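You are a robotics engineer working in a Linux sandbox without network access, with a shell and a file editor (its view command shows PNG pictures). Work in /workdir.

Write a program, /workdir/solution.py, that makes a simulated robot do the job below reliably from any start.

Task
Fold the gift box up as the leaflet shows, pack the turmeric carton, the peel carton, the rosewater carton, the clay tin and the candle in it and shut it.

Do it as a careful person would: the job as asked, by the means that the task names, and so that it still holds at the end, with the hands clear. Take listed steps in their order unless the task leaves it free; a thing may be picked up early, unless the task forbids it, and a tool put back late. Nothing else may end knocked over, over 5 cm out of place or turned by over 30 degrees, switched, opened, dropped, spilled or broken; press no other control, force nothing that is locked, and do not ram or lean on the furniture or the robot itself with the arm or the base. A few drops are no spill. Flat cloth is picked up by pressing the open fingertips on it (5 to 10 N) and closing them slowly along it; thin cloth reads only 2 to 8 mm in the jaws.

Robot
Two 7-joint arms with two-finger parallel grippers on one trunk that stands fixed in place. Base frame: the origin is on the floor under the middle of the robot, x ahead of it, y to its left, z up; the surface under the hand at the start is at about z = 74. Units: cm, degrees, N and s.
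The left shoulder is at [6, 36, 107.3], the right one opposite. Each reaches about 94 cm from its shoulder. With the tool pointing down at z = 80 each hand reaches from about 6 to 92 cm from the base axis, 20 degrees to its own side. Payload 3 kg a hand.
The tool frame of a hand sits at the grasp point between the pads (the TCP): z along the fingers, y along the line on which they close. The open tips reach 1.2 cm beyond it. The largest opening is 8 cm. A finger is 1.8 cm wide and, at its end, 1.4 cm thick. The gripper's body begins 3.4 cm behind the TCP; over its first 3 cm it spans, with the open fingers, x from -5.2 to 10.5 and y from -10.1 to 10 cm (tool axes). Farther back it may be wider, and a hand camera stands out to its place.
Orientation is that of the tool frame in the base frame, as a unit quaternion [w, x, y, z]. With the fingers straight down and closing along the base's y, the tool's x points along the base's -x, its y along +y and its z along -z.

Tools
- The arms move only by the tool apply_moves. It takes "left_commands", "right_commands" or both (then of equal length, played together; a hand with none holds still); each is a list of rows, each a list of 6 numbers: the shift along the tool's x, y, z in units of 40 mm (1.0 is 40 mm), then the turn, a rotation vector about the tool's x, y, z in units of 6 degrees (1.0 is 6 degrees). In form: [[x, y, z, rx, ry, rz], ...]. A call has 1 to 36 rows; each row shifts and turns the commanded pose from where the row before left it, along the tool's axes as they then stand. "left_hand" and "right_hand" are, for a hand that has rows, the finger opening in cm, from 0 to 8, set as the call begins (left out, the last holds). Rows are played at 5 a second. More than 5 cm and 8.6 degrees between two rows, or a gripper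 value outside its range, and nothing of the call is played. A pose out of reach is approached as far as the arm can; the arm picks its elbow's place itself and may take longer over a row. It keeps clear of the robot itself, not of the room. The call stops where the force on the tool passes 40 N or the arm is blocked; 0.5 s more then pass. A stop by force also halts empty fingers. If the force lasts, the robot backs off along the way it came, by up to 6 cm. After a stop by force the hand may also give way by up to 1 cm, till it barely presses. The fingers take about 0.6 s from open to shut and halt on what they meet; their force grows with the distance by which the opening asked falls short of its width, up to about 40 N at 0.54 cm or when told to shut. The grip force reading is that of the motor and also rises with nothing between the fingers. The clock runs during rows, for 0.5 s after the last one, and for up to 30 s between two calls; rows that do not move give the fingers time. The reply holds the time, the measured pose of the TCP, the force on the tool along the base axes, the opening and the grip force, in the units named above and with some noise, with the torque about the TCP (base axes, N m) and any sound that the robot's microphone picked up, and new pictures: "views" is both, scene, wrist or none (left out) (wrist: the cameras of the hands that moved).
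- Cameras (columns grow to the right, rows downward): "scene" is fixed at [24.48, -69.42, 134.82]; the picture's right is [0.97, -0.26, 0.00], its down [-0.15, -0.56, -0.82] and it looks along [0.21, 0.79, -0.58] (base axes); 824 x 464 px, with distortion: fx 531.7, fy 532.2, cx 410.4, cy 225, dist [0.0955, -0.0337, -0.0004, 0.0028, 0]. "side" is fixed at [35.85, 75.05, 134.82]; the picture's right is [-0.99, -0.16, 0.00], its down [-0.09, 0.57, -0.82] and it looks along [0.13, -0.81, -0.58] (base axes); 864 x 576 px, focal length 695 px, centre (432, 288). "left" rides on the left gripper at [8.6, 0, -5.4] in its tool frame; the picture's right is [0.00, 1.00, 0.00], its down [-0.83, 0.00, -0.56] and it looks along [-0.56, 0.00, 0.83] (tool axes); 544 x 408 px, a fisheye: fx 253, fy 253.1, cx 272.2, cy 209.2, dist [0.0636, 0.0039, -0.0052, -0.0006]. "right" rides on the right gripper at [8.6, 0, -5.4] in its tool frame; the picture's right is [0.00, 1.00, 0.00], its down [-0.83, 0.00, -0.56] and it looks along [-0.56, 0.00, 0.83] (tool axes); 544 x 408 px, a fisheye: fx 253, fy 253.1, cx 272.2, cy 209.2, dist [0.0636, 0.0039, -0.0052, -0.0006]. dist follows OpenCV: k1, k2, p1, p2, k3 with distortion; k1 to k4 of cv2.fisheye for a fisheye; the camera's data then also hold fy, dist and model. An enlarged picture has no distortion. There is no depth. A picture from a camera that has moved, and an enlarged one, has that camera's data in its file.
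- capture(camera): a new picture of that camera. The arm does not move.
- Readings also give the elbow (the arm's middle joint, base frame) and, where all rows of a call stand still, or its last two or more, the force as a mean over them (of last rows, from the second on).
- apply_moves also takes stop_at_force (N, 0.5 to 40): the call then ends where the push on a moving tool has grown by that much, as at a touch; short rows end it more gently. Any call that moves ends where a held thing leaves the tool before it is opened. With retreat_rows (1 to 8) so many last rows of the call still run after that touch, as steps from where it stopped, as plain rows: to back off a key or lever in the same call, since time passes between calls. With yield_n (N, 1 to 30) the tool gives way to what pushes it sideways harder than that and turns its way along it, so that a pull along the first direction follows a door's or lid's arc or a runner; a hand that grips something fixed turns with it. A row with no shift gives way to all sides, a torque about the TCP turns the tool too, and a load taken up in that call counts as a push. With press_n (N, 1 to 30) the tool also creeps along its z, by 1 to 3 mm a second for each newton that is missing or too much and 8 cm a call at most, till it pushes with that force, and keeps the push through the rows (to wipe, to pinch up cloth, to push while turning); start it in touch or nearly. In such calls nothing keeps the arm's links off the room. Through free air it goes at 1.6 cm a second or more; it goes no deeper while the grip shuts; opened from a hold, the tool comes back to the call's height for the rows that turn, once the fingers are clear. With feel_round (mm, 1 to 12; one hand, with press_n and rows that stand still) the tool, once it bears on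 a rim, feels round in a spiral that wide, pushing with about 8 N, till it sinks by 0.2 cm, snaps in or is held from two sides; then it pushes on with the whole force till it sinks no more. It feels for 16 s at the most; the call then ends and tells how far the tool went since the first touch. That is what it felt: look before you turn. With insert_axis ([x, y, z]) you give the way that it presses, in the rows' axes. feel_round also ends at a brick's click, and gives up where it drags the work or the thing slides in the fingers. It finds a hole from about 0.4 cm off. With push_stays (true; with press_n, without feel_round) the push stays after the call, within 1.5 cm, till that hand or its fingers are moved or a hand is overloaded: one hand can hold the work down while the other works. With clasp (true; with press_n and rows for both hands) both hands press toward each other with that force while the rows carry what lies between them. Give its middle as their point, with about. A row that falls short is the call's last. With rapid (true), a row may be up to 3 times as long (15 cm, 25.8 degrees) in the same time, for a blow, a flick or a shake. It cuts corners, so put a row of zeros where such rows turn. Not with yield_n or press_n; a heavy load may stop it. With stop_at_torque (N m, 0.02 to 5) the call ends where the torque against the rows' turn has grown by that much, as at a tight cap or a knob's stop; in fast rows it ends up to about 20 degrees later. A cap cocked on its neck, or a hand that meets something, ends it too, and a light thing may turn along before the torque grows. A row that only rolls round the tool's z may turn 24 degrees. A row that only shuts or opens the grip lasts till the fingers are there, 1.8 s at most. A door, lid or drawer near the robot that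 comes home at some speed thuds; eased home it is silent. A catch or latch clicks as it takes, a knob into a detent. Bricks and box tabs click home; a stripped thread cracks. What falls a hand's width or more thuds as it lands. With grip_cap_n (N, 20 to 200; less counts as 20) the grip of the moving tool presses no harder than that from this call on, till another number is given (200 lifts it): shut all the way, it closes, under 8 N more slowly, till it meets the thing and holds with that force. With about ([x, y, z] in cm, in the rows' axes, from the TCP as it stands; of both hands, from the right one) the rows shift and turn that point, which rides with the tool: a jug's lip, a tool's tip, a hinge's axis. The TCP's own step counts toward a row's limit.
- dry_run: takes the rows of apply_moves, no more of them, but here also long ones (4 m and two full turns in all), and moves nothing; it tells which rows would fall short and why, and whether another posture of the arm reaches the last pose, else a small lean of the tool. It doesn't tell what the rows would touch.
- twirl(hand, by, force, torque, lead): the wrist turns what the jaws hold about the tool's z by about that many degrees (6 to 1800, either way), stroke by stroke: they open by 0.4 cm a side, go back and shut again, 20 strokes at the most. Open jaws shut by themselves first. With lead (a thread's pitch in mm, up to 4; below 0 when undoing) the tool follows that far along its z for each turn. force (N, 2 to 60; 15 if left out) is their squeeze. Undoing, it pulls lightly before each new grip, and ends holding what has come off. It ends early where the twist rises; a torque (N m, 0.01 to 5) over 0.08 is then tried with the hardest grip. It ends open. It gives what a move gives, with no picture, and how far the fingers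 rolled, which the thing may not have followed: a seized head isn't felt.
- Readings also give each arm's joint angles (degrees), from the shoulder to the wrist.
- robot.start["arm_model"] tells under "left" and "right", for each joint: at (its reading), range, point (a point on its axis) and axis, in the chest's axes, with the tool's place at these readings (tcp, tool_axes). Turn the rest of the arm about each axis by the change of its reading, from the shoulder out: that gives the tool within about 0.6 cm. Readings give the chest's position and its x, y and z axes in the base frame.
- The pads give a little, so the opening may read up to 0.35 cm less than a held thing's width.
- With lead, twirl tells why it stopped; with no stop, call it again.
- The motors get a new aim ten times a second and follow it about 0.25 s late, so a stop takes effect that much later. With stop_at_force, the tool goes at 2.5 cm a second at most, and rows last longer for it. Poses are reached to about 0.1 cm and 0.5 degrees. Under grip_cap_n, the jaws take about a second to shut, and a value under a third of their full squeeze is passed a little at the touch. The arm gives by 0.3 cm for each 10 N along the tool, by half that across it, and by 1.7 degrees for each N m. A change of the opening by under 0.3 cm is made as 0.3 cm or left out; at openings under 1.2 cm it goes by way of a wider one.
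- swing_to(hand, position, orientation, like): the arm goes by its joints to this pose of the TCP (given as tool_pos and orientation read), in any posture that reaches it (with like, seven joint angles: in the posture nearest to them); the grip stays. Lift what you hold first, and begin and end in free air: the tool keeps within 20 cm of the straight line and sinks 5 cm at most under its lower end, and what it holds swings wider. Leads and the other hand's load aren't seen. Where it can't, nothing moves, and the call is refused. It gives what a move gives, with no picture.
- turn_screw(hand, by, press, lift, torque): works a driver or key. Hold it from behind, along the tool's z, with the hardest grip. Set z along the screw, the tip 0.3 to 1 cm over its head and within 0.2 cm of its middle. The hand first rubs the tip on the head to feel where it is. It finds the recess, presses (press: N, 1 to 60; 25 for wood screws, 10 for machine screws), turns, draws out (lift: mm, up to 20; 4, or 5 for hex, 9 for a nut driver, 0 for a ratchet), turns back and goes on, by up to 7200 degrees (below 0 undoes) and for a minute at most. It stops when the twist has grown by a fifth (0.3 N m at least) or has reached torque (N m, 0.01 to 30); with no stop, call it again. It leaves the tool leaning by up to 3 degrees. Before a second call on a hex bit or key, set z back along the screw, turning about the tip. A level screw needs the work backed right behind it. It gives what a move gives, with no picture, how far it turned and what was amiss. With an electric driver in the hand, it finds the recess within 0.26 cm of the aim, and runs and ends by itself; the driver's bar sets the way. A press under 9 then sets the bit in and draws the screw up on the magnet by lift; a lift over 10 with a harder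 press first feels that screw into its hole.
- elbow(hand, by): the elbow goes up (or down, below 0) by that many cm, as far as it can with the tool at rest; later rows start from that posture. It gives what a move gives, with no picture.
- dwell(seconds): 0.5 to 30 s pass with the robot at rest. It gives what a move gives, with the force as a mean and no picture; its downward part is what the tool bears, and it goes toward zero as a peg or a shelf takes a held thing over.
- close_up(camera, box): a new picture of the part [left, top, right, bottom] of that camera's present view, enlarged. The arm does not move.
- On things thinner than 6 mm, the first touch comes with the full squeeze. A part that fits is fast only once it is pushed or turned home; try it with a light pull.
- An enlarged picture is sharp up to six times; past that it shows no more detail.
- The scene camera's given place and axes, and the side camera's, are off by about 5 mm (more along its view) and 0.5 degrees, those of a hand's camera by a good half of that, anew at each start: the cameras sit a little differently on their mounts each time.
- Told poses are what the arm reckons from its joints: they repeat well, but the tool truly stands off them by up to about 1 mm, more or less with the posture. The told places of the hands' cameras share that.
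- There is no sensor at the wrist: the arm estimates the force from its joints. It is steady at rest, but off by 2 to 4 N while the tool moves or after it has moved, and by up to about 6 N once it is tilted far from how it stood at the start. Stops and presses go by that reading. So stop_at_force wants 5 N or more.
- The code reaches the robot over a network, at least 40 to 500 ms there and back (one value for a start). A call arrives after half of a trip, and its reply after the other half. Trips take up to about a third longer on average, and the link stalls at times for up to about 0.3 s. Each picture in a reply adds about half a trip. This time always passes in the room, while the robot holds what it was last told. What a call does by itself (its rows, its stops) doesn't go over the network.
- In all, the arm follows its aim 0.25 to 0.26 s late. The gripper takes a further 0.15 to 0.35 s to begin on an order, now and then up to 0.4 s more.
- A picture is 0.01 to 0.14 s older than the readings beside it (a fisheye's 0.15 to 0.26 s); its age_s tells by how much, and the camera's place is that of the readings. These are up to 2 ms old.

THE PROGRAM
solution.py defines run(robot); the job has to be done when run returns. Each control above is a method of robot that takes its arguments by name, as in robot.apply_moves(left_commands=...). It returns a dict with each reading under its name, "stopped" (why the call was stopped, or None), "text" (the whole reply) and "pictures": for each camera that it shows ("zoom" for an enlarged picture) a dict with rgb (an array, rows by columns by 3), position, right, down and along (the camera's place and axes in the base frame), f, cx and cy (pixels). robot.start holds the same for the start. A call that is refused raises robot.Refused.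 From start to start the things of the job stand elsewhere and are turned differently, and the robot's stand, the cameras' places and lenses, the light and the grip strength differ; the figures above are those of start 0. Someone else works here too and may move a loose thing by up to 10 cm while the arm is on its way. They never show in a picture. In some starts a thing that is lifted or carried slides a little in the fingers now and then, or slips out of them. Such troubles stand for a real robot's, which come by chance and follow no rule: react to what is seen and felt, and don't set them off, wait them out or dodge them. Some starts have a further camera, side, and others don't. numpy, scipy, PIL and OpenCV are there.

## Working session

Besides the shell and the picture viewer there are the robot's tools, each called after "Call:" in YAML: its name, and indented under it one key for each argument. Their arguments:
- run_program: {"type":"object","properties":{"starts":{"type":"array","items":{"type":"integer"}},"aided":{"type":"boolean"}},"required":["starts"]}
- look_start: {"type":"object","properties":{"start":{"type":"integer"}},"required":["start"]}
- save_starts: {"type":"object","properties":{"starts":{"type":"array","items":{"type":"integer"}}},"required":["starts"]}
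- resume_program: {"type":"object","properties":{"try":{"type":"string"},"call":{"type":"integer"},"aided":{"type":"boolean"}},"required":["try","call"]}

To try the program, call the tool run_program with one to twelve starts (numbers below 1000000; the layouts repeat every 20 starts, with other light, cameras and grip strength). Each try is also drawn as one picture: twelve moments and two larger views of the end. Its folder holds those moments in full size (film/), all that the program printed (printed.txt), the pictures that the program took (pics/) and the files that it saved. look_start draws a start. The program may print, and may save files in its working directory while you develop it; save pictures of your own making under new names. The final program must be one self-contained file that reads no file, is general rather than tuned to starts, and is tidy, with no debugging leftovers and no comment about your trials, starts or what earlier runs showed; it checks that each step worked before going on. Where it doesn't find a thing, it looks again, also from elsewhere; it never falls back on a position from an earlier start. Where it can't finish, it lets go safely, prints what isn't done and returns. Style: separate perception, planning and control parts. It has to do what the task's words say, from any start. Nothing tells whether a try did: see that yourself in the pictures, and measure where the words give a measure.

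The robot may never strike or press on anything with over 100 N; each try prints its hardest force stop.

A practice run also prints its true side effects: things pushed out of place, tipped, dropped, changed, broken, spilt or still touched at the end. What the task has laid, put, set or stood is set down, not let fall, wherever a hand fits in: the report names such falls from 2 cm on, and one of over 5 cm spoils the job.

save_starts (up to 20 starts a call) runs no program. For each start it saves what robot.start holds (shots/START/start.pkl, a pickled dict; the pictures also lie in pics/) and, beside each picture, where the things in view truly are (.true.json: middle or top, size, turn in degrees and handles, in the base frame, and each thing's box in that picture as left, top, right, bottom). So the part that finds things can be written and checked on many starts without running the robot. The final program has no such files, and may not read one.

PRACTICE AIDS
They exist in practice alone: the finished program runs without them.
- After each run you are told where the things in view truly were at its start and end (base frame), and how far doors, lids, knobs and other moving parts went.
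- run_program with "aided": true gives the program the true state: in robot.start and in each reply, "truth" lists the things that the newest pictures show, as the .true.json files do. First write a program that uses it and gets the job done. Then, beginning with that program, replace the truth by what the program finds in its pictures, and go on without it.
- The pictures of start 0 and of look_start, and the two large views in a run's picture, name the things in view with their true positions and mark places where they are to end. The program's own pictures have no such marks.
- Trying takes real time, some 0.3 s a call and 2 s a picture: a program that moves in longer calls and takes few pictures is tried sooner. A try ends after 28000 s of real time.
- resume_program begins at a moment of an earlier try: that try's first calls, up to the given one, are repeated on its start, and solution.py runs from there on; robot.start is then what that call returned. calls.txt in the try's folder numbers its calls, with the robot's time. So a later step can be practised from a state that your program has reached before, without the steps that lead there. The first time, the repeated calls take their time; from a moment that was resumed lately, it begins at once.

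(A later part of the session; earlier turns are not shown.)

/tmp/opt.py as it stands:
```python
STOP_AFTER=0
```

```bash
cd /workdir && sed -n 420,560p src/e_job.py; cat dev/harness.py; cat dv.sh build.sh lg
```

```text
        def slide():
            self.spread_elbows()
            self.take_front_wall(-1, 2.7)
            there = front_grip(goal, -1, 2.7)
            arms.move(-1, [shifted(arms.aim[-1], 0.2 * UP), shifted(there, 0.2 * UP), there], step=1, twist=3)
            eyes.expect(goal)
            self.release(-1)

        self.persist(slide, in_place, lambda: self.look_at_box(u=9), "moving the box")

    def fold_wings(self):
        for s in HAND:
            self.fold_flap(s, f"{HAND[s]} wing", 21.3, WING_V, WING_WIDTH, 5, 165, 89)

    def raise_back_wall(self):
        """Stand the back wall up by the flap's edge, then bend the flap while lowering the lid again."""
        arms, box = self.arms, self.eyes.box
        lid, back = Lid(box, 1, 3), self.eyes.state["back wall"]
        self.spread_elbows()
        self.take_front_wall(-1, 2)
        held = arms.aim[-1]

        def tipped(deg):
            return turned(held, box.world((-7.55, 0, 0)), box.R @ V, -deg)

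        if back < 15:
            self.reach(1, lid.rear_pad((31, 2.5), 16), 8)
            arms.move(1, [lid.rear_pad((31, 0.5), 16)], step=0.6)
            arms.move(-1, [tipped(4.6)], twist=1.5)
            arms.move(1, [lid.rear_pad((29.35, 0.5), 16)], step=0.5)
            arms.move_both({1: [lid.lift_by_flap(5, 3), lid.lift_by_flap(7, 4)], -1: [tipped(2.3), held]}, step=0.5)
            back = 10
        else:
            self.reach(1, shifted(lid.lift_by_flap(back, self.eyes.state["lid"]), box.R @ U * 1.5), 8)
        arms.move(1, [lid.lift_by_flap(b, min(12, b / 2)) for b in np.linspace(back, 90, 21)], step=1.7)
        arms.move(1, [lid.flap_grip(90, 12, 0, 8)], twist=4)
        for opening in (6, 4, 2):
            arms.move(1, [lid.flap_grip(90, 12, 0, opening)], opening, step=1.2)
        arms.move(1, [lid.flap_grip(90, 12, 0)] * 3, 0.6)
        if arms.grip(1, 20) < 0.15:
            raise Failed("the flap was not between the fingers")
        arms.move(1, [lid.flap_grip(b, 15, np.interp(b, [10, 90], [101, 0])) for b in range(86, 9, -4)], rest=10)
        arms.move(1, [lid.flap_grip(b, 15, flap) for b, flap in np.linspace((10, 101), (33, 58), 8)])
        self.eyes.state.update({"back wall": 38, "lid": 3, "flap": 56})
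        self.release(1)
        self.release(-1)

    def fold_back(self):
        eyes = self.eyes

        def look():
            self.look_at_box([{"back wall": back, "lid": lid, "flap": flap}
                              for back, lid, flap in ((38, 3, 56), (40, 3, 0), (20, 0, 0), (0, 0, 0))], 9)

        self.persist(self.raise_back_wall, lambda: eyes.state["back wall"] > 20 and eyes.state["flap"] > 35, look,
                     "folding the back wall and the flap")

    # ---- packing and shutting

    def pack(self, thing):
        eyes = self.eyes

        def in_slot():
            shift, twist = eyes.things[thing].offset(slot_of(eyes.box, thing))
            return shift < 0.6 and (thing.round or abs(wrap(twist, 180)) < 10)

        self.persist(lambda: self.put_in(thing), in_slot, lambda: None, f"packing the {thing.name}", 8)
        self.packed.append(thing)

    def shut_lid(self):
        """The left hand braces the tray; the right one swings the lid over and tucks the flap in."""
        arms, box, state = self.arms, self.eyes.box, self.eyes.state
        lid, back, bend, flap = Lid(box, -1, -2.8), state["back wall"], state["lid"], state["flap"]
        self.spread_elbows()
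        self.hold_down(1, lambda depth: brace_pose(box, 1, depth), 8, 1.05)
        first = lid.swing(back - 2, bend + 1)
        self.reach(-1, shifted(first, box.R @ U * 1.5), 8)
        swing = [(b, max(bend, 10)) for b in np.arange(back - 2, 88, 4)] + [(90, l) for l in np.arange(max(bend, 12), 65, 4)]
        arms.move(-1, [first] + [lid.swing(*angles) for angles in swing], step=1.5)
        arms.move(-1, [lid.tuck(89, 156, flap - 2)], step=0.5)
        tuck = [(86, 156, f) for f in np.arange(flap + 2, 81, 4)] + [
            (85, 156, 85), (85, 156, 90), (85, 157, 95), (85, 158, 101),
            (86, 160, 101), (86, 162, 100), (86, 164, 97), (86, 166, 94), (86, 167.5, 92)]
        arms.move(-1, [lid.tuck(*angles) for angles in tuck], step=0.3)
        arms.move(-1, [lid.on_lid(87, 82, 7.6, 5)] + [lid.on_lid(88, l, 7.6, 7) for l in (84, 87, 90)], step=0.3, rest=1)
        arms.move(-1, [shifted(arms.aim[-1], 2 * UP)], step=0.4)
        arms.move(-1, [shifted(arms.aim[-1], 7 * UP)], step=1.5)
        state.update({"back wall": 88, "lid": 92, "flap": 88})

    def shut(self):
        eyes = self.eyes

        def look():
            self.look_at_box([{"back wall": back, "lid": lid, "flap": flap}
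                              for back, lid, flap in ((88, 92, 88), (80, 75, 70), (55, 45, 58), (45, 25, 58), (38, 3, 56))])

        self.persist(self.shut_lid, lambda: eyes.state["back wall"] > 78 and eyes.state["back wall"] + eyes.state["lid"] > 174,
                     look, "shutting the lid")

    def steps(self):
        """The whole job in order, as pairs of a description and a function."""
        return [
            ("find the blank and the things", self.survey),
            ("lay the blank ready", self.place_blank),
            ("fold the sides up", self.fold_sides),
            ("fold the ears in", self.fold_ears),
            ("roll and lock the front wall", self.fold_front),
            ("draw the box nearer", lambda: self.move_tray(LID_PLACE)),
            ("fold the wings", self.fold_wings),
            ("fold the back wall and the flap", self.fold_back),
            ("set the box ready for packing", lambda: self.move_tray(CLOSING_PLACE)),
            *[(f"pack the {thing.name}", lambda thing=thing: self.pack(thing)) for thing in THINGS],
            ("look at the packed box", lambda: self.look_at_box([{"back wall": 38, "lid": 3, "flap": 56}], 9)),
            ("shut the lid", self.shut),
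        ]


def run(robot):
    job = Job(robot)
    steps = job.steps()
    for number, (_, step) in enumerate(steps):
        try:
            step()
        except (Failed, robot.Refused) as failure:
            job.let_go()
            print(f"Stopped: {failure}. Not done: " + "; ".join(what for what, _ in steps[number:]))
            return
    print("The box is folded, packed and shut.")


# ---------------------------------------------------------------- development harness
import pickle as _pk, sys as _sys, base64 as _b64, time as _time, traceback as _tb, zlib as _zl
RESUME=None; STOP_AFTER=99
_SKIP=('play','move','move_both','reach','persist','run','<lambda>','travel','call','_where','fold','look','slide','views_from','grip','wait','wrapped')
def _where():
    f=_sys._getframe(); out=[]
    while f:
        n=f.f_code.co_name
        if f.f_globals is globals() and n not in _SKIP: out.append(n+(':%d'%f.f_lineno if not out else ''))
        f=f.f_back
    return '<'.join(out[:2])
_AB=lambda n:''.join(w[0] for w in n.replace('gift box ','').replace('lid wing','wing').replace('lid flap','flap').split()) if n not in('gift box lid','lid') else 'lid'
_f=lambda a,n=1:'('+' '.join(f'{x:.{n}f}' for x in a)+')'
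class Spy:
    def __init__(s,robot):
        s.r=robot; s.Refused=robot.Refused; s.start=robot.start; s.n=0; s.T={}; s.seen={}; s.calls=[]; s.pics=[]; s.out=open('log.txt','w'); s.job=None; s.note(robot.start)
    def say(s,*a): print(*a,file=s.out); s.out.flush()
    def note(s,r):
        for t in r.get('truth') or []: s.T[t['name']]=t
    def box(s):
        b=s.T.get('gift box')
        return Frame(*b['centre'][:2],b['yaw']+90) if b else (s.job.eyes.box if s.job.eyes.state else BASE)
    def changes(s):
        out=''
        for n,t in s.T.items():
            if 'now' in t: v=(t['now'],); tol=.9
            elif 'centre' in t and 'yaw' in t: v=(*t['centre'],t['yaw']/5,t['tilt']/5); tol=.15
            else: continue
            o=s.seen.get(n)
            if o is None or max(abs(a-b) for a,b in zip(v,o))>tol:
                s.seen[n]=v
                if o is not None or len(v)==1 and abs(v[0])>1:
                    out+=f' {_AB(n)}={v[0]:.0f}' if len(v)==1 else f" {n.split()[0 if n!='gift box' else 1]}{_f(v[:3])}y{wrap(t['yaw']+(90 if n=='gift box' else 0)):.0f}t{t['tilt']}"
        return out
    def __getattr__(s,name):
        def call(**k):
            w=_where(); r=getattr(s.r,name)(**k); s.n+=1; s.note(r)
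            s.calls.append((s.n,name,w,k,{a:b for a,b in r.items() if a!='pictures'}))
            if name=='capture':
                p=dict(r['pictures'][k['camera']]); p['rgb']=cv2.imencode('.png',p['rgb'])[1].tobytes()
                s.pics.append((s.n,w,k['camera'],p,dict(s.T),dict(s.job.eyes.state or {}),{h:m.copy() for h,m in s.job.eyes.fitter.mounts.items()}))
                c=s.changes()
                if c: s.say(f'[{s.n}] capture |{c}')
                return r
            B=s.box(); line=f"[{s.n} {r['time_s']:.0f}s] {w}"
            for side,h in HAND.items():
                if h+'_commands' in k or k.get('hand')==h or name=='dwell':
                    p=np.array(r[h+'_tool_pos']); q=r[h+'_orientation']; R=Rotation.from_quat([*q[1:],q[0]]).as_matrix()
                    line+=f" {h[0].upper()} t{_f(B.local(p+R[:,2]*1.2),2)} e{_f((p-s.job.arms.aim[side][0])@B.R,2)} F{_f(np.array(r[h+'_wrist_force'])@B.R,0)} o{r[h+'_opening']}"
            snd=[l for l in r['text'].split('\n') if l.strip() and not l.startswith(('time_s','left_','right_','chest','left joints','right joints','pictures','truth'))]
            s.say(line,'|'+s.changes(),*snd)
            return r
        return call
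def _spy_on(cls,name,after):
    old=getattr(cls,name)
    def wrapped(self,*a,**k):
        t=_time.process_time()
        try: r=old(self,*a,**k)
        except Failed as e: SPY.say('   FAILED in',name,e); raise
        after(self,r,_time.process_time()-t,*a,**k); return r
    setattr(cls,name,wrapped)
def _state(eyes,r,t,views,*a,**k):
    if not eyes.state: return SPY.say('   SEE nothing')
    B=SPY.box(); T={_AB(n):x['now'] for n,x in SPY.T.items() if 'now' in x}
    SPY.say(f"   SEE {t:.1f}s box{_f((eyes.box.x,eyes.box.y,eyes.box.heading))} err{_f(B.local(eyes.box.origin)[:2],2)}{wrap(eyes.box.heading-B.heading):.1f} misfit {eyes.blank.misfit(views,eyes.state):.4f}",
        *[f'{_AB(n)}={eyes.state[n]:.0f}/{T.get(_AB(n),np.nan):.0f}' for n in Blank.CREASES if abs(eyes.state[n])>2 or abs(T.get(_AB(n),0))>2])
def _thing(eyes,r,t,views,thing):
    x=SPY.T.get(thing.name); p=eyes.things.get(thing)
    SPY.say('   THING',thing.name,r,*([_f((p.x,p.y,p.heading))] if r else []),*([f"err{_f(p.origin[:2]-x['centre'][:2],2)}{wrap(p.heading-x['yaw'],180):.0f}"] if r and x else []))
_spy_on(Eyes,'follow_box',_state); _spy_on(Eyes,'find_blank',_state); _spy_on(Eyes,'find_thing',_thing)
_spy_on(Eyes,'box_stayed',lambda e,r,t,v:SPY.say(f'   STAYED {r} {t:.1f}s misfit {e.blank.misfit([v],e.state):.4f}'))
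_letgo=Job.let_go
def _lg(self):
    SPY.say('   LETGO',repr(_sys.exc_info()[1])); print(f'  [{SPY.n}] let go:',_sys.exc_info()[1]); _letgo(self)
Job.let_go=_lg
_steps=Job.steps; CKPT={}
def _pack(job):
    e=job.eyes
    return dict(n=SPY.n,state=e.state and dict(e.state),things={t.name:(p.x,p.y,p.heading,p.origin[2]) for t,p in e.things.items()},mounts={h:m.tolist() for h,m in e.fitter.mounts.items()},bare=e.bare.tolist(),stand=e.stand.tolist(),
                packed=[t.name for t in job.packed],aim={s:(p.tolist(),R.tolist()) for s,(p,R) in job.arms.aim.items()},T=SPY.T.copy())
def _unpack(job,c):
    e=job.eyes; by={t.name:t for t in THINGS}; SPY.n=c['n']; SPY.T={**c['T'],**SPY.T}
    e.state=c['state']; e.things={by[n]:Frame(*p) for n,p in c['things'].items()}; e.fitter.mounts={h:np.array(m) for h,m in c['mounts'].items()}
    e.bare=np.array(c['bare']); e.stand=np.array(c['stand']).reshape(-1,3); job.packed=[by[n] for n in c['packed']]; job.arms.aim={s:(np.array(p),np.array(R)) for s,(p,R) in c['aim'].items()}
def _dev_steps(job):
    SPY.job=job; steps=_steps(job); first=0
    if RESUME: first,c=_pk.loads(_zl.decompress(_b64.b64decode(RESUME))); _unpack(job,c)
    def wrap_step(k,what,f):
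        def wrapped():
            CKPT[k]=_pack(job); SPY.say(f'== {k} {what} (after call {SPY.n})'); f()
        return what,wrapped
    return [wrap_step(k,*st) for k,st in enumerate(steps) if first<=k<=STOP_AFTER]
Job.steps=_dev_steps
_run=run
def run(robot):
    global SPY
    SPY=Spy(robot)
    try: _run(SPY)
    except Exception: print(_tb.format_exc()[-900:])
    finally:
        CKPT[max(CKPT)+1]=_pack(SPY.job)
        print('calls',SPY.n,'time',SPY.calls[-1][4].get('time_s'))
        _pk.dump(CKPT,open('ckpt.pkl','wb')); _pk.dump(SPY.calls,open('calls.pkl','wb')); _pk.dump(SPY.pics,open('pics.pkl','wb'))
#!/bin/bash
# ./dv.sh [TRY FIRST_STEP] [LAST_STEP] [extra.py] -> solution.py with harness
cd /workdir
python3 - "$@" <<'PY'
import sys,pickle,zlib,base64
a=sys.argv[1:]; out=''
ex=[x for x in a if x.endswith('.py')]; a=[x for x in a if x not in ex]
if len(a)>=2:
    c=pickle.load(open(f'runs/{a[0]}/ckpt.pkl','rb'))[int(a[1])]
    out+=f"RESUME={base64.b64encode(zlib.compress(pickle.dumps((int(a[1]),c)))).decode()!r}\n"; print('resume',a[0],'call',c['n']); a=a[2:]
if a: out+=f'STOP_AFTER={a[0]}\n'
for x in ex: out+=open(x).read()
open('/tmp/opt.py','w').write(out)
PY
./build.sh dev/harness.py /tmp/opt.py
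#!/bin/bash
# ./build.sh [extra files...]  -> solution.py
cd /workdir; cat src/a_head.py src/b_see.py src/c_plan.py src/d_arms.py src/e_job.py "$@" > solution.py; python3 -m py_compile solution.py
#!/usr/bin/env python3
import sys,re
run,a,b=sys.argv[1],int(sys.argv[2]),int(sys.argv[3]); n=0
for l in open(f'/workdir/runs/{run}/log.txt'):
    m=re.match(r'\[(\d+)',l)
    if m: n=int(m.group(1))
    if a<=n<=b:
        l=re.sub(r'<\w+| stops so far: \d+, the hardest at \d+ N','',l); l=re.sub(r'\(the readings are.*?\)|; the commanded pose.*|the force on the tool ','',l); l=l.replace('-0.00','0').replace('0.00','0').replace('(0.','(.').replace(' 0.',' .').replace('-0.','-.')
        print(l.rstrip()[:230])
```

```bash
cd /workdir && cat src/b_see.py
```

```text
# ===================================================================== perception


def white_balanced(rgb):
    """Take the camera's colour cast out, with the blue table as the reference."""
    red, green, blue = np.moveaxis(cv2.blur(rgb, (5, 5)), 2, 0)
    table = (blue > 1.12 * red) & (green > 1.03 * red) & (blue > 1.03 * green) & (blue > 40)
    if table.mean() < 0.03:
        return rgb
    gain = np.array([0.71, 0.85, 1.0]) / np.median(rgb[table], 0)
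    return rgb * np.clip(gain / gain[1], 0.8, 1.25).astype(np.float32)


class View:
    """A picture of a hand camera, with what is known of the camera's place."""

    def __init__(self, hand, picture, mount_error):
        self.hand = hand
        self.told_position = np.array(picture["position"], float)
        self.told_axes = np.array([picture["right"], picture["down"], picture["along"]], float)
        self.focal = np.array([picture["f"], picture["fy"]])
        self.centre = np.array([picture["cx"], picture["cy"]])
        self.distortion = [*picture["dist"][::-1], 1]
        self.mount(mount_error)
        rgb = white_balanced(picture["rgb"].astype(np.float32))
        self.yellow = (rgb[..., 0] + rgb[..., 1]) / 2 - rgb[..., 2]
        self.hsv = cv2.cvtColor(cv2.GaussianBlur(rgb, (0, 0), 0.7) / 255, cv2.COLOR_RGB2HSV)
        self.card = self.colour((34.5, 58), (0.5, 1))
        self.table = self.colour((185, 235), (0.17, 0.7))

    def colour(self, hues, saturations):
        hue, saturation, value = np.moveaxis(self.hsv, 2, 0)
        return (((hue - hues[0]) % 360 <= hues[1] - hues[0]) & (value > 0.07)
                & (saturation >= saturations[0]) & (saturation <= saturations[1]))

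    def mount(self, error):
        """Take in the camera's shift and turn on its mount, in its own axes."""
        self.position = self.told_position + error[:3] @ self.told_axes
        self.axes = cv2.Rodrigues(np.radians(error[3:]))[0] @ self.told_axes

    def project(self, points):
        ray = (points - self.position) @ self.axes.T
        radius = np.hypot(ray[..., 0], ray[..., 1]) + 1e-9
        angle = np.arctan2(radius, ray[..., 2])
        bent = angle * np.polyval(self.distortion, np.minimum(angle, 1.4) ** 2)
        return self.centre + self.focal * ray[..., :2] * (bent / radius)[..., None]

    def ground(self, pixel, z):
        """Where the ray of a pixel meets the height z, or None if it runs too flat."""
        offset = (pixel - self.centre) / self.focal
        bent = angle = np.linalg.norm(offset) + 1e-9
        for _ in range(5):
            angle = bent / np.polyval(self.distortion, angle**2)
        ray = np.array([*(offset / bent * math.sin(angle)), math.cos(angle)]) @ self.axes
        return self.position + ray * (z - self.position[2]) / ray[2] if ray[2] < -0.3 else None

    @staticmethod
    def sample(layer, pixels):
        """Values of a picture-sized array at pixels, zero outside of it."""
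        values = ndimage.map_coordinates(layer.astype(np.float32), pixels.reshape(-1, 2).T[::-1], order=1)
        return values.reshape(pixels.shape[:-1])


class Blank:
    """Jointed model of the box. A state maps x, y, heading and each crease to its value."""

    CREASES = [panel[0] for panel in PANELS[1:]]

    def __init__(self, spacing=0.45, face_spacing=1.6):
        points, tangents, self.rings, self.spans = [], [], [], {}
        for name, _, _, _, outline in PANELS:
            first, corners = len(points), np.array(outline, np.float32)
            ring, along = [], []
            for a, b in zip(corners, np.roll(corners, -1, 0)):
                count = max(1, round(np.linalg.norm(b - a) / spacing))
                ring += [a] + [a + (b - a) * (k + 0.5) / count for k in range(count)]
                along += [(0, 0)] + [unit(b - a)] * count
            for z in (0, CARD):
                self.rings.append(np.arange(len(ring)) + len(points))
                points += [(*p, z) for p in ring]
                tangents += [(*t, 0) for t in along]
            us, vs = (np.arange(low + face_spacing / 2, high, face_spacing)
                      for low, high in zip(corners.min(0), corners.max(0)))
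            face = [(u, v, CARD / 2) for u in us for v in vs
                    if cv2.pointPolygonTest(corners, (float(u), float(v)), False) > 0]
            points += face
            tangents += [(0, 0, 0)] * len(face)
            self.spans[name] = slice(first, len(points))
        self.flat, self.tangents = np.array(points, float), np.array(tangents, float)
        self.on_edge = self.tangents.any(1)
        self.on_face = self.flat[:, 2] == CARD / 2

    @classmethod
    def flat_state(cls, frame):
        return {"x": frame.x, "y": frame.y, "heading": frame.heading, **dict.fromkeys(cls.CREASES, 0.0)}

    def points(self, state, flat=None):
        """The model's points in the base frame."""
        flat = self.flat if flat is None else flat
        result = np.empty_like(flat)
        placed = {"floor": (turn(UP, state["heading"]), np.array([state["x"], state["y"], TABLE_Z]))}
        for name, parent, crease, outward, _ in PANELS[1:]:
            R, shift = placed[parent]
            fold, pivot = turn((outward[1], -outward[0], 0), state[name]), np.array([*crease, CARD / 2])
            placed[name] = R @ fold, shift + R @ (pivot - fold @ pivot)
        for name, (R, shift) in placed.items():
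            result[self.spans[name]] = flat[self.spans[name]] @ R.T + shift
        return result

    def cover(self, view, pixels, scale=1):
        """Mask of where the model stands in a view."""
        mask = np.zeros(np.array(view.card.shape) * scale, np.uint8)
        fixed = np.round(((pixels + 0.5) * scale - 0.5) * 16).astype(np.int32)
        for low, high in zip(self.rings[::2], self.rings[1::2]):
            rim = np.stack([fixed[low], fixed[high], np.roll(fixed[high], 1, 0), np.roll(fixed[low], 1, 0)], 1)
            for quad in rim:
                cv2.fillConvexPoly(mask, quad, 1, shift=4)
            cv2.fillPoly(mask, [fixed[high]], 1, shift=4)
        return mask

    def outline(self, view, state):
        """Model points on the silhouette: their numbers, pixels and outward normals."""
        pixels = view.project(self.points(state))
        along = view.project(self.points(state, self.flat + 0.1 * self.tangents)) - pixels
        length = np.linalg.norm(along, axis=1)
        normals = along[:, ::-1] * (1, -1) / np.maximum(length, 1e-9)[:, None]
        mask = self.cover(view, pixels, 3)

        def covered(reaches):
            rays = pixels[:, None] + normals[:, None] * reaches[:, None]
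            return view.sample(mask, (rays + 0.5) * 3 - 0.5).max(1) > 0.5

        ahead, behind = covered(np.array([0.6, 2, 3.5])), covered(np.array([-0.6, -2, -3.5]))
        normals[ahead] *= -1
        inside = np.all((pixels > 3) & (pixels < np.array(view.card.shape[::-1]) - 4), 1)
        keep = np.flatnonzero((ahead != behind) & inside & self.on_edge & (length > 0.08))
        return keep, pixels[keep], normals[keep]

    def misfit(self, views, state):
        """Share of the silhouette that the pictures contradict."""
        wrong, seen = 0, 1
        for view in views:
            mask = self.cover(view, view.project(self.points(state)))
            labels, _ = ndimage.label(view.card)
            joined = view.card & np.isin(labels, labels[mask > 0])
            wrong += np.sum(view.table & (cv2.erode(mask, np.ones((5, 5))) > 0))
            wrong += np.sum(joined & (cv2.dilate(mask, np.ones((3, 3))) == 0))
            seen += np.sum(view.card & (mask > 0))
        return wrong / seen if seen > 500 else np.inf

    def likely_places(self, views, state, xs, ys, headings, count):
        """The states, among these places of the box, that cover most card and least table."""
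        shape = self.points({**state, "x": 0, "y": 0, "heading": 0})[self.on_face][::3]
        shifts = np.array([(x, y, 0) for x in xs for y in ys], float)
        found = []
        for heading in headings:
            points = shape @ turn(UP, heading).T + shifts[:, None]
            score = sum(view.sample(view.card * 1.0 - view.table, view.project(points)).sum(1) for view in views)
            x, y, _ = shifts[score.argmax()]
            found.append((score.max(), {**state, "x": x, "y": y, "heading": heading}))
        return [place for _, place in sorted(found, key=lambda entry: -entry[0])[:count]]


def find_edges(view, pixels, normals, reach):
    """How far along each normal the card gives way to the table (nan where it doesn't)."""
    steps = np.arange(-reach - 3, reach + 3.1, 0.5)
    rays = pixels[:, None] + normals[:, None] * steps[:, None]
    yellow, card, table = (view.sample(layer, rays) for layer in (view.yellow, view.card, view.table))
    middle = (yellow[:, :-12] + yellow[:, 12:]) / 2
    before, after = yellow[:, 6:-6], yellow[:, 7:-5]
    crossing = (before >= middle) & (after < middle) & (card[:, :-12] > 0.6) & (table[:, 12:] > 0.6)
    place = steps[6:-6] + 0.5 * (before - middle) / np.maximum(before - after, 1e-6)
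    place = np.where(crossing, place, np.inf)
    nearest = np.take_along_axis(place, np.abs(place).argmin(1)[:, None], 1)[:, 0]
    return np.where(np.isfinite(nearest), nearest, np.nan)


class Fitter:
    """Fits the box, and if asked the cameras' mounts, to its silhouettes on the table."""

    MOUNT_SPREAD = np.array([0.3, 0.3, 0.3, 0.35, 0.35, 0.35])
    PIXEL_SPREAD = 1.5

    def __init__(self):
        self.blank = Blank()
        self.mounts = {hand: np.zeros(6) for hand in HAND.values()}

    def fit(self, views, state, spread, reaches=(14, 8, 4, 3, 2), calibrate=False):
        """Refine the values of a state that spread names, each known to about that much."""
        names = list(spread)
        hands = list(self.mounts) if calibrate else []
        start = np.concatenate([[state[name] for name in names]] + [np.zeros(6) for _ in hands])
        trust = 1.0 / np.concatenate([list(spread.values())] + [self.MOUNT_SPREAD for _ in hands]) ** 2

        def adopt(values):
            for k, hand in enumerate(hands):
                self.mounts[hand] = values[len(names) + 6 * k:][:6]
            for view in views:
                view.mount(self.mounts[view.hand])
            return {**state, **dict(zip(names, values))}

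        def errors(values, matches):
            points = self.blank.points(adopt(values))
            return np.concatenate([((view.project(points[numbers]) - edges) * normals).sum(1)
                                   for view, numbers, edges, normals in matches])

        values = start
        for reach in reaches:
            matches = []
            for view in views:
                numbers, pixels, normals = self.blank.outline(view, adopt(values))
                gap = find_edges(view, pixels, normals, reach)
                found = np.isfinite(gap)
                matches.append((view, numbers[found], (pixels + normals * gap[:, None])[found], normals[found]))
            error = errors(values, matches)
            slope = np.column_stack([(errors(values + 0.01 * e, matches) - error) / 0.01
                                     for e in np.eye(len(values))])
            step = np.zeros(len(values))
            for _ in range(4):
                weight = 1 / (1 + ((error + slope @ step) / (0.3 * reach)) ** 2) / self.PIXEL_SPREAD**2
                step = -np.linalg.solve(slope.T @ (slope * weight[:, None]) + np.diag(trust),
                                        slope.T @ (error * weight) + (values - start) * trust)
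            values = values + step
        return adopt(values)


def thing_corners(thing, frame, top_only=False):
    """Points whose convex hull is the thing, standing at a frame."""
    if thing.round:
        ring = [(cos(a) * thing.width / 2, sin(a) * thing.width / 2) for a in range(0, 360, 15)]
    else:
        ring = [(a * thing.length / 2, b * thing.width / 2) for a in (-1, -0.5, 0, 0.5, 1) for b in (-1, 0, 1)]
    return frame.world([(u, v, z) for u, v in ring for z in (0, thing.height)[top_only:]])


def locate_thing(view, thing, base=TABLE_Z):
    """Frame of a thing that lies flat at the height base, or None if the view doesn't show it so."""
    directions = np.array([(cos(a), sin(a)) for a in range(0, 360, 15)]).T
    white = thing.saturation[0] == 0  # its shaded wall hardly differs from the table
    mask = view.colour(thing.hue, thing.saturation).astype(np.uint8)
    mask = cv2.morphologyEx(cv2.morphologyEx(mask, cv2.MORPH_OPEN, np.ones((3, 3))), cv2.MORPH_CLOSE, np.ones((3, 3)))
    count, labels, stats, centres = cv2.connectedComponentsWithStats(mask)
    found = []
    for label in range(1, count):
        area = stats[label, cv2.CC_STAT_AREA]
        middle = view.ground(centres[label], base + 0.7 * thing.height) if area > 60 else None
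        if middle is None:
            continue
        expected = cv2.contourArea(cv2.convexHull(
            view.project(thing_corners(thing, Frame(*middle[:2], 0, base))).astype(np.float32)))
        if not 0.4 < area / expected < 1.8:
            continue
        blob = (labels == label).astype(np.uint8)
        around = cv2.dilate(blob, np.ones((13, 13))) > cv2.dilate(blob, np.ones((7, 7)))
        if np.mean((view.table | view.card)[around]) < 0.4:
            continue
        if white:
            value = view.hsv[..., 2]
            blob &= value > 0.72 * np.percentile(value[blob > 0], 85)
        extent = (np.argwhere(blob)[:, ::-1] @ directions).max(0)

        def errors(place):
            error = (view.project(thing_corners(thing, Frame(*place, base), white)) @ directions).max(0) - extent
            return error - np.clip(error.mean(), -0.5, 2)  # blurred edges shrink the blob all round

        fit = min((least_squares(errors, [*middle[:2], heading], loss="soft_l1", x_scale=[1, 1, 20], max_nfev=15)
                   for heading in ([0] if thing.round else [0, 60, 120])), key=lambda result: result.cost)
        misfit = np.abs(fit.fun).mean() / math.sqrt(expected)
        if misfit < 0.05:
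            found.append((misfit, Frame(*fit.x, base)))
    return min(found, key=lambda entry: entry[0])[1] if found else None


class Eyes:
    """What the hand cameras have shown of the box, the things and the table."""

    GRID = np.stack([*np.meshgrid(np.arange(18.0, 90), np.arange(-55.0, 56), indexing="ij"),
                     np.full((72, 111), TABLE_Z)], -1)
    PLACE_SPREAD = {"x": 2, "y": 2, "heading": 5}
    GOOD_FIT = 0.02

    def __init__(self, robot):
        self.robot = robot
        self.fitter = Fitter()
        self.blank = self.fitter.blank
        self.state = None
        self.things = {}
        self.bare = np.zeros(self.GRID.shape[:2], bool)
        self.stand = np.zeros((0, 3))

    @property
    def box(self):
        return Frame(self.state["x"], self.state["y"], self.state["heading"])

    def view(self, s):
        hand = HAND[s]
        return View(hand, self.robot.capture(camera=hand)["pictures"][hand], self.fitter.mounts[hand])

    def best_fit(self, views, states, spread):
        fits = [self.fitter.fit(views, state, spread) for state in states]
        return min(((self.blank.misfit(views, state), state) for state in fits), key=lambda entry: entry[0])

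    def find_blank(self, views):
        """Find the flat blank anywhere on the table and calibrate the cameras on it; tells whether it did."""
        places = self.blank.likely_places(views[:2], Blank.flat_state(Frame(0, 0, 0)), np.arange(26, 70, 2),
                                          np.arange(-30, 31, 2), np.arange(-180, 180, 8), 8)
        _, state = self.best_fit(views[:2], places, self.PLACE_SPREAD)
        state = self.fitter.fit(views, state, self.PLACE_SPREAD, (8, 4, 3, 2, 2, 2), calibrate=True)
        self.state = state if self.blank.misfit(views, state) < self.GOOD_FIT else None
        return self.state is not None

    def expect(self, frame):
        """Take note that the box has been moved to a frame."""
        self.state.update(x=frame.x, y=frame.y, heading=frame.heading)

    def loose_creases(self):
        """The creases that have been folded, each with how far it may have crept."""
        return {name: 4 for name in Blank.CREASES if abs(self.state[name]) > 5}

    def follow_box(self, views, shapes=({},)):
        """Update the box. Shapes lists likely angles of the creases that may have changed, best first."""
        spread = {**self.PLACE_SPREAD, **self.loose_creases(), **{name: 25 for shape in shapes for name in shape}}
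        states = [{**self.state, **shape} for shape in shapes]
        misfit, state = self.best_fit(views, states[:1], spread)
        if misfit > self.GOOD_FIT / 5:
            misfit, state = self.best_fit(views, [state] + states[1:], spread)
        if misfit > self.GOOD_FIT:
            near = np.arange(-13, 13.1, 1.3)
            places = [place for old in states for place in self.blank.likely_places(
                views, old, old["x"] + near, old["y"] + near, old["heading"] + np.arange(-42, 43, 6), 2)]
            misfit, state = self.best_fit(views, [state] + places, spread)
        if misfit > 3 * self.GOOD_FIT:
            raise Failed("the box does not look as it should")
        self.state = state

    def box_stayed(self, view):
        """Whether a close view shows the box where it is thought to be."""
        state = self.fitter.fit([view], self.state, {"x": 1, "y": 1, "heading": 2, **self.loose_creases()}, (12, 6, 3))
        seen = Frame(state["x"], state["y"], state["heading"])
        shift, twist = self.box.offset(seen)
        return self.blank.misfit([view], state) < 3 * self.GOOD_FIT and shift < 0.6 and twist < 2

    def in_box(self, place):
        return np.all(np.abs(self.box.local(place.origin)[:2]) < (HALF_U, HALF_V))

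    def find_thing(self, views, thing):
        """Update a thing's place from the nearest of the views that show it."""
        found = []
        for view in views:
            place = locate_thing(view, thing)
            if place and self.in_box(place):
                place = locate_thing(view, thing, TABLE_Z + CARD)
            if place:
                found.append((np.linalg.norm(place.origin - view.position), place))
        if found:
            self.things[thing] = min(found, key=lambda entry: entry[0])[1]
        return bool(found)

    def map_table(self, views):
        """Note where the table is bare, and take what stands at its far end for a leaning board."""
        for view in views:
            self.bare |= view.sample(view.table, view.project(self.GRID)) > 0.5
        loose = np.vstack([self.blank.points(self.state)] + [thing_corners(*entry) for entry in self.things.items()])
        top = ndimage.binary_closing(self.bare | (self.distances(loose) < 1.2), iterations=2, border_value=1)
        taken = ~top & (self.GRID[..., 0] > 64)
        height = 1.55 * ndimage.distance_transform_edt(taken)
        self.stand = (self.GRID + height[..., None] * UP)[taken & (height < 28)]

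    @classmethod
    def distances(cls, points):
        """For each cell of the grid, how far it lies from the nearest of these points, seen from above."""
        free = np.ones(cls.GRID.shape[:2], bool)
        cells = np.clip(np.round(points[:, :2] - cls.GRID[0, 0, :2]).astype(int), 0, np.array(free.shape) - 1)
        free[cells[:, 0], cells[:, 1]] = False
        return ndimage.distance_transform_edt(free)

    def obstacles(self, without=None):
        """Points on everything known to stand on the table."""
        points = [self.stand] + [thing_corners(*entry) for entry in self.things.items() if entry[0] != without]
        if self.state:
            box = self.blank.points(self.state)
            points.append(box[box[:, 2] > TABLE_Z + 0.5][::2])
        return np.vstack(points)
```

```bash
cd /workdir && for s in 0 1 4 5 6 7 8 9 10 11 12 13; do echo "-- $s"; grep -E "SEE|THING" runs/057_start$s/log.txt | cut -c1-110 | tr '\n' '|' | sed 's/   THING //g; s/ carton//g; s/True//g' ; echo; done; sed -n 1,200p dev/mock2.py | head -120
```

```text
-- 0
   SEE 2.0s box(40.3 -0.9 17.9) err(0.08 -0.08)-0.1 misfit 0.0002|turmeric  (46.4 22.1 154.1) err(0.18 -0.02)1|peel  (37.6 28.2 21.4) err(0.08 0.02)-4|rosewater  (64.2 24.0 -172.9) err(0.17 -0.19)-1|clay tin  (29.1 -24.7 15.5) err(-0.05 0.02)37|candle  (38.3 -23.6 1.3) err(-0.01 -0.03)-41|
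-- 1
   SEE 1.9s box(37.4 1.0 -16.1) err(0.07 -0.03)-0.1 misfit 0.0014|turmeric  (46.4 21.3 2.0) err(0.01 0.05)1|peel  (33.0 26.4 63.0) err(0.01 -0.02)1|rosewater  (49.2 30.7 16.7) err(0.05 0.05)1|clay tin  (38.3 -21.9 2.4) err(-0.09 -0.01)75|candle  (55.5 -25.6 14.9) err(0.14 -0.03)-84|
-- 4
   SEE 1.9s box(40.9 -0.3 -12.5) err(-0.12 -0.05)0.5 misfit 0.0002|turmeric  (55.3 15.5 111.5) err(-0.13 -0.01)1|peel  (49.2 26.1 20.8) err(-0.17 0.07)2|rosewater  (40.9 19.1 57.0) err(-0.07 -0.03)1|clay tin  (56.5 -21.1 40.3) err(0.01 -0.05)2|candle  (32.1 -18.3 -54.2) err(-0.05 -0.01)-8|
-- 5
   SEE 1.9s box(45.3 -1.7 7.5) err(-0.08 0.01)-0.5 misfit 0.0000|turmeric  (50.8 23.8 113.7) err(-0.04 0.04)-1|peel  (34.6 24.2 78.7) err(-0.09 0.02)1|rosewater  (29.7 16.3 -177.5) err(-0.11 0.01)1|clay tin  (49.5 -20.5 8.3) err(-0.02 -0.00)-30|candle  (61.8 -22.4 41.8) err(-0.04 -0.07)-29|
-- 6
   SEE 2.1s box(43.6 -5.0 -20.1) err(0.04 -0.08)-0.1 misfit 0.0000|turmeric  (28.6 16.5 115.4) err(-0.07 -0.12)0|peel  (64.0 6.2 141.5) err(0.13 -0.02)1|rosewater  (41.1 25.7 175.3) err(0.02 -0.06)0|clay tin  (50.7 -28.1 -0.1) err(0.12 0.02)-85|candle  (51.9 -37.4 2.7) err(-0.04 -0.08)13|
-- 7
   SEE 2.1s box(43.3 -10.8 -4.7) err(0.08 -0.07)0.3 misfit 0.0000|turmeric  (45.3 9.9 49.0) err(-0.02 0.03)0|peel  (42.8 21.9 134.7) err(-0.05 -0.05)1|rosewater  (31.1 10.3 72.9) err(0.01 0.02)-1|clay tin  (50.4 -39.5 -10.2) err(-0.05 0.02)-26|candle  (39.9 -39.3 -2.8) err(0.11 -0.16)-77|
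-- 8
   SEE 2.0s box(55.2 -5.7 168.3) err(0.10 0.05)0.3 misfit 0.0000|turmeric  (29.3 23.0 64.4) err(-0.14 0.02)0|peel  (43.0 24.5 145.0) err(-0.09 0.04)0|rosewater  (51.7 15.9 139.1) err(-0.05 0.05)0|clay tin  (48.2 -28.8 -0.5) err(0.02 -0.02)-47|candle  (38.8 -20.8 -12.4) err(-0.01 -0.04)-33|
-- 9
   SEE 2.0s box(44.7 -3.7 -11.8) err(-0.01 0.06)0.2 misfit 0.0000|turmeric  (32.3 29.9 48.8) err(0.01 0.09)-0|peel  (54.8 31.3 -1.4) err(0.08 0.10)1|rosewater  (64.2 12.6 143.6) err(0.12 0.12)1|clay tin  (29.3 -19.1 1.9) err(0.03 0.09)-35|candle  (33.7 -28.5 -15.9) err(-0.00 0.15)-30|
-- 10
   SEE 1.9s box(44.1 -1.8 -15.6) err(-0.10 -0.00)0.4 misfit 0.0000|turmeric  (41.7 31.4 95.2) err(-0.04 0.10)-1|peel  (45.1 21.5 70.6) err(-0.14 0.12)1|rosewater  (32.1 23.8 53.6) err(-0.13 0.02)2|clay tin  (30.2 -17.3 -39.8) err(-0.11 -0.03)-34|candle  (42.2 -20.9 -5.4) err(-0.03 -0.00)-22|
-- 11
   SEE 2.1s box(46.8 5.5 5.8) err(-0.02 -0.03)-0.2 misfit 0.0000|turmeric  (50.6 40.5 94.0) err(-0.08 0.04)-1|peel  (49.0 24.5 36.2) err(-0.13 -0.04)1|rosewater  (63.0 26.4 26.5) err(-0.08 -0.04)1|clay tin  (28.7 -12.1 8.4) err(-0.07 -0.04)-2|candle  (51.6 -18.2 -2.3) err(0.01 0.04)-34|
-- 12
   SEE 1.9s box(42.2 -9.1 -0.2) err(-0.13 0.02)-0.2 misfit 0.0000|turmeric  (31.7 24.2 33.4) err(-0.19 0.03)-1|peel  (34.2 9.8 133.0) err(-0.16 0.03)1|rosewater  (51.7 16.7 158.2) err(-0.04 -0.02)-1|clay tin  (46.4 -30.3 0.0) err(-0.03 0.02)-81|candle  (32.7 -38.6 1.3) err(0.02 -0.00)-26|
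-- 13
   SEE 2.0s box(40.1 -2.3 12.6) err(-0.14 0.01)0.6 misfit 0.0003|turmeric  (36.1 18.2 41.9) err(-0.29 0.03)1|peel  (70.3 25.5 -44.9) err(-0.22 0.30)-1|rosewater  (48.7 24.0 176.5) err(-0.24 0.07)2|clay tin  (46.0 -22.2 49.9) err(0.03 0.03)48|candle  (59.6 -26.4 8.3) err(0.01 -0.05)81|
"""kinematic stand-in for the clean program: python3 dev/mock2.py START..."""
import sys, pickle, json, glob, math, numpy as np
sys.path.insert(0,'/workdir/dev')
import kin_in as K
from scipy.spatial.transform import Rotation as Rot
L={}; exec(open('/workdir/dev/lib.py').read(),L)
G={}; exec(''.join(open(f'/workdir/src/{n}.py').read() for n in('a_head','b_see','c_plan','d_arms','e_job')),G)
np.set_printoptions(precision=1,suppress=True,linewidth=200)
Frame=G['Frame']
def where():
    f=sys._getframe(); out=[]
    while f:
        if f.f_code.co_filename=='<string>' and f.f_code.co_name not in('move','move_both','reach','persist','run','<lambda>','travel','play'): out.append(f.f_code.co_name+(':%d'%f.f_lineno if not out else ''))
        f=f.f_back
    return '<'.join(out[:3])
class Mock:
    class Refused(Exception): pass
    def __init__(s,n):
        s.start=pickle.load(open(f'/workdir/shots/{n}/start.pkl','rb')); s.t=0; s.n=0; s.caps=0
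        s.j={h:np.array(s.start[h+'_joint angles']) for h in('left','right')}; s.c={}
        for h in s.j:
            q=s.start[h+'_orientation']; s.c[h]=(np.array(s.start[h+'_tool_pos'],float),Rot.from_quat([q[1],q[2],q[3],q[0]]).as_matrix())
        s.op={'left':8,'right':8}; s.held=None; s.said=set()
        s.T={t['name']:t for f in glob.glob(f'/workdir/shots/{n}/pics/*.true.json') for t in json.load(open(f))['things']}
    def say(s,kind,*a):
        w=where()
        if (kind,w) not in s.said: s.said.add((kind,w)); print('   ',kind,w,*a)
    def reply(s):
        r={'time_s':s.t,'stopped':None,'text':'','chest position':[0,0,107.3],'pictures':s.start['pictures']}
        for h in s.j:
            x,y,z,w=Rot.from_matrix(s.c[h][1]).as_quat()
            r.update({h+'_tool_pos':list(s.c[h][0]),h+'_orientation':[w,x,y,z],h+'_wrist_force':[0,0,0],h+'_opening':s.op[h],h+'_joint angles':list(s.j[h]),h+'_gripper_force':0})
        return r
    def apply_moves(s,**k):
        s.n+=1
        for h in s.j:
            if k.get(h+'_hand') is not None:
                s.op[h]=k[h+'_hand']
                if s.op[h]==0 and 'grip_cap_n' in k: s.op[h]=s.held or .92
        N=len(k.get('left_commands') or k.get('right_commands')); assert 1<=N<=36
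        eyes=s.job.eyes
        for i in range(N):
            for h in s.j:
                if not k.get(h+'_commands'): continue
                row=np.array(k[h+'_commands'][i]); p,R=prev=s.c[h]
                if np.linalg.norm(row[:3])*4>5 or np.linalg.norm(row[3:])*6>8.6: s.say('LONGROW',row)
                s.c[h]=(p+R@row[:3]*4,R@Rot.from_rotvec(np.radians(row[3:]*6)).as_matrix())
                s.j[h],e=K.ik(h,s.j[h],*s.c[h])
                if e>.3: s.say('UNREACH',h,round(e,1),s.j[h].round(),s.c[h][0])
                m=np.minimum(s.j[h]-K.LO,K.HI-s.j[h])
                sv=np.linalg.svd(K.jac(h,K.fk(h,s.j[h])))[1][5]
                if sv<.04: s.say('SING',h,round(sv,3),s.j[h].round())
                if m.min()<3: s.say('LIMIT',h,s.j[h].round())
                z=L['lowest'](*s.c[h],s.op[h])-74
                if z<-1.5: s.say('THROUGH',h,z)
                if z<1 and L['lowest'](*prev,s.op[h])-74-z>.85: s.say('FAST',h,z)
                f=sys._getframe(); th=None
                while f and th is None: th=f.f_locals.get('thing') if f.f_code.co_name in('put_in','set_aside') else None; f=f.f_back
                for t,pl in eyes.things.items():
                    if t!=th:
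                        c=G['clearance'](s.c[h],G['hand_boxes'](s.op[h]),G['thing_corners'](t,pl))
                        if c<(.3 if th else .8): s.say('THING',h,t.name,round(c,2))
                if len(eyes.stand):
                    c=G['clearance'](s.c[h],G['hand_boxes'](s.op[h]),eyes.stand)
                    if c<1: s.say('STAND',h,round(c,2))
            if i%2==0 or i==N-1:
                c=K.clearance(s.j['left'],s.j['right'])
                if c[0]<3: s.say('LINK',c)
                g=L['hgap'](s.c['left'],s.op['left'],s.c['right'],s.op['right'])
                if g<.7: s.say('GAP',round(g,1),L['WHO'])
        s.t+=.7+.2*N
        return s.reply()
    def swing_to(s,hand,position,orientation,like):
        s.j[hand],e=K.ik(hand,like,*s.c[hand],it=30); s.n+=1; s.t+=2; return s.reply()
    def dwell(s,seconds): s.t+=seconds; s.n+=1; return s.reply()
    def capture(s,camera): s.caps+=1; return s.reply()
E=G['Eyes']
def find_blank(s,views):
    b=s.robot.T['gift box']; s.state=G['Blank'].flat_state(Frame(*b['centre'][:2],b['yaw']+90)); return True
def find_thing(s,views,thing):
    if thing not in s.things: t=s.robot.T[thing.name]; s.things[thing]=Frame(*t['centre'][:2],t['yaw'])
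    return True
def map_table(s,views):
    x,y=s.GRID[...,0],s.GRID[...,1]
    top=max(28,max(p.y for p in s.things.values())+5)
    s.bare=(x>22.5)&(y<top)&(y>-50)&~((x>73.5)&(abs(y)<15))
    s.stand=np.array([(73.5+d,y,74+1.55*d) for d in range(12) for y in range(-15,16)],float)
E.find_blank=find_blank; E.find_thing=find_thing; E.map_table=map_table
E.view=lambda s,side:s.robot.capture(camera='left')
E.box_stayed=lambda s,v:True
E.follow_box=lambda s,views,shapes=({},):s.state.update(shapes[0])
A=G['Arms']; old=A.grip
def grip(s,side,force=200):
    f=sys._getframe(1); s.robot.held={'pick':f.f_locals.get('width'),'take_front_wall':.92}.get(f.f_code.co_name,.3)
    r=old(s,side,force); s.robot.held=None; return r
A.grip=grip
J=G['Job']; oldi=J.__init__
def init(s,robot): oldi(s,robot); robot.job=s
J.__init__=init
olds=J.set_aside
def sa(s,thing):
    a=s.eyes.things[thing]; olds(s,thing); t=s.eyes.things[thing]
    print('    aside',thing.name,round(a.x),round(a.y),'->',round(t.x),round(t.y))
J.set_aside=sa
if __name__=='__main__':
    for n in sys.argv[1:]:
        print('start',n); m=Mock(int(n)); G['run'](m); print('    calls',m.n,'pictures',m.caps,'time',round(m.t))
```

```bash
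cd /workdir && ./dv.sh
```

```text
(no output)
```

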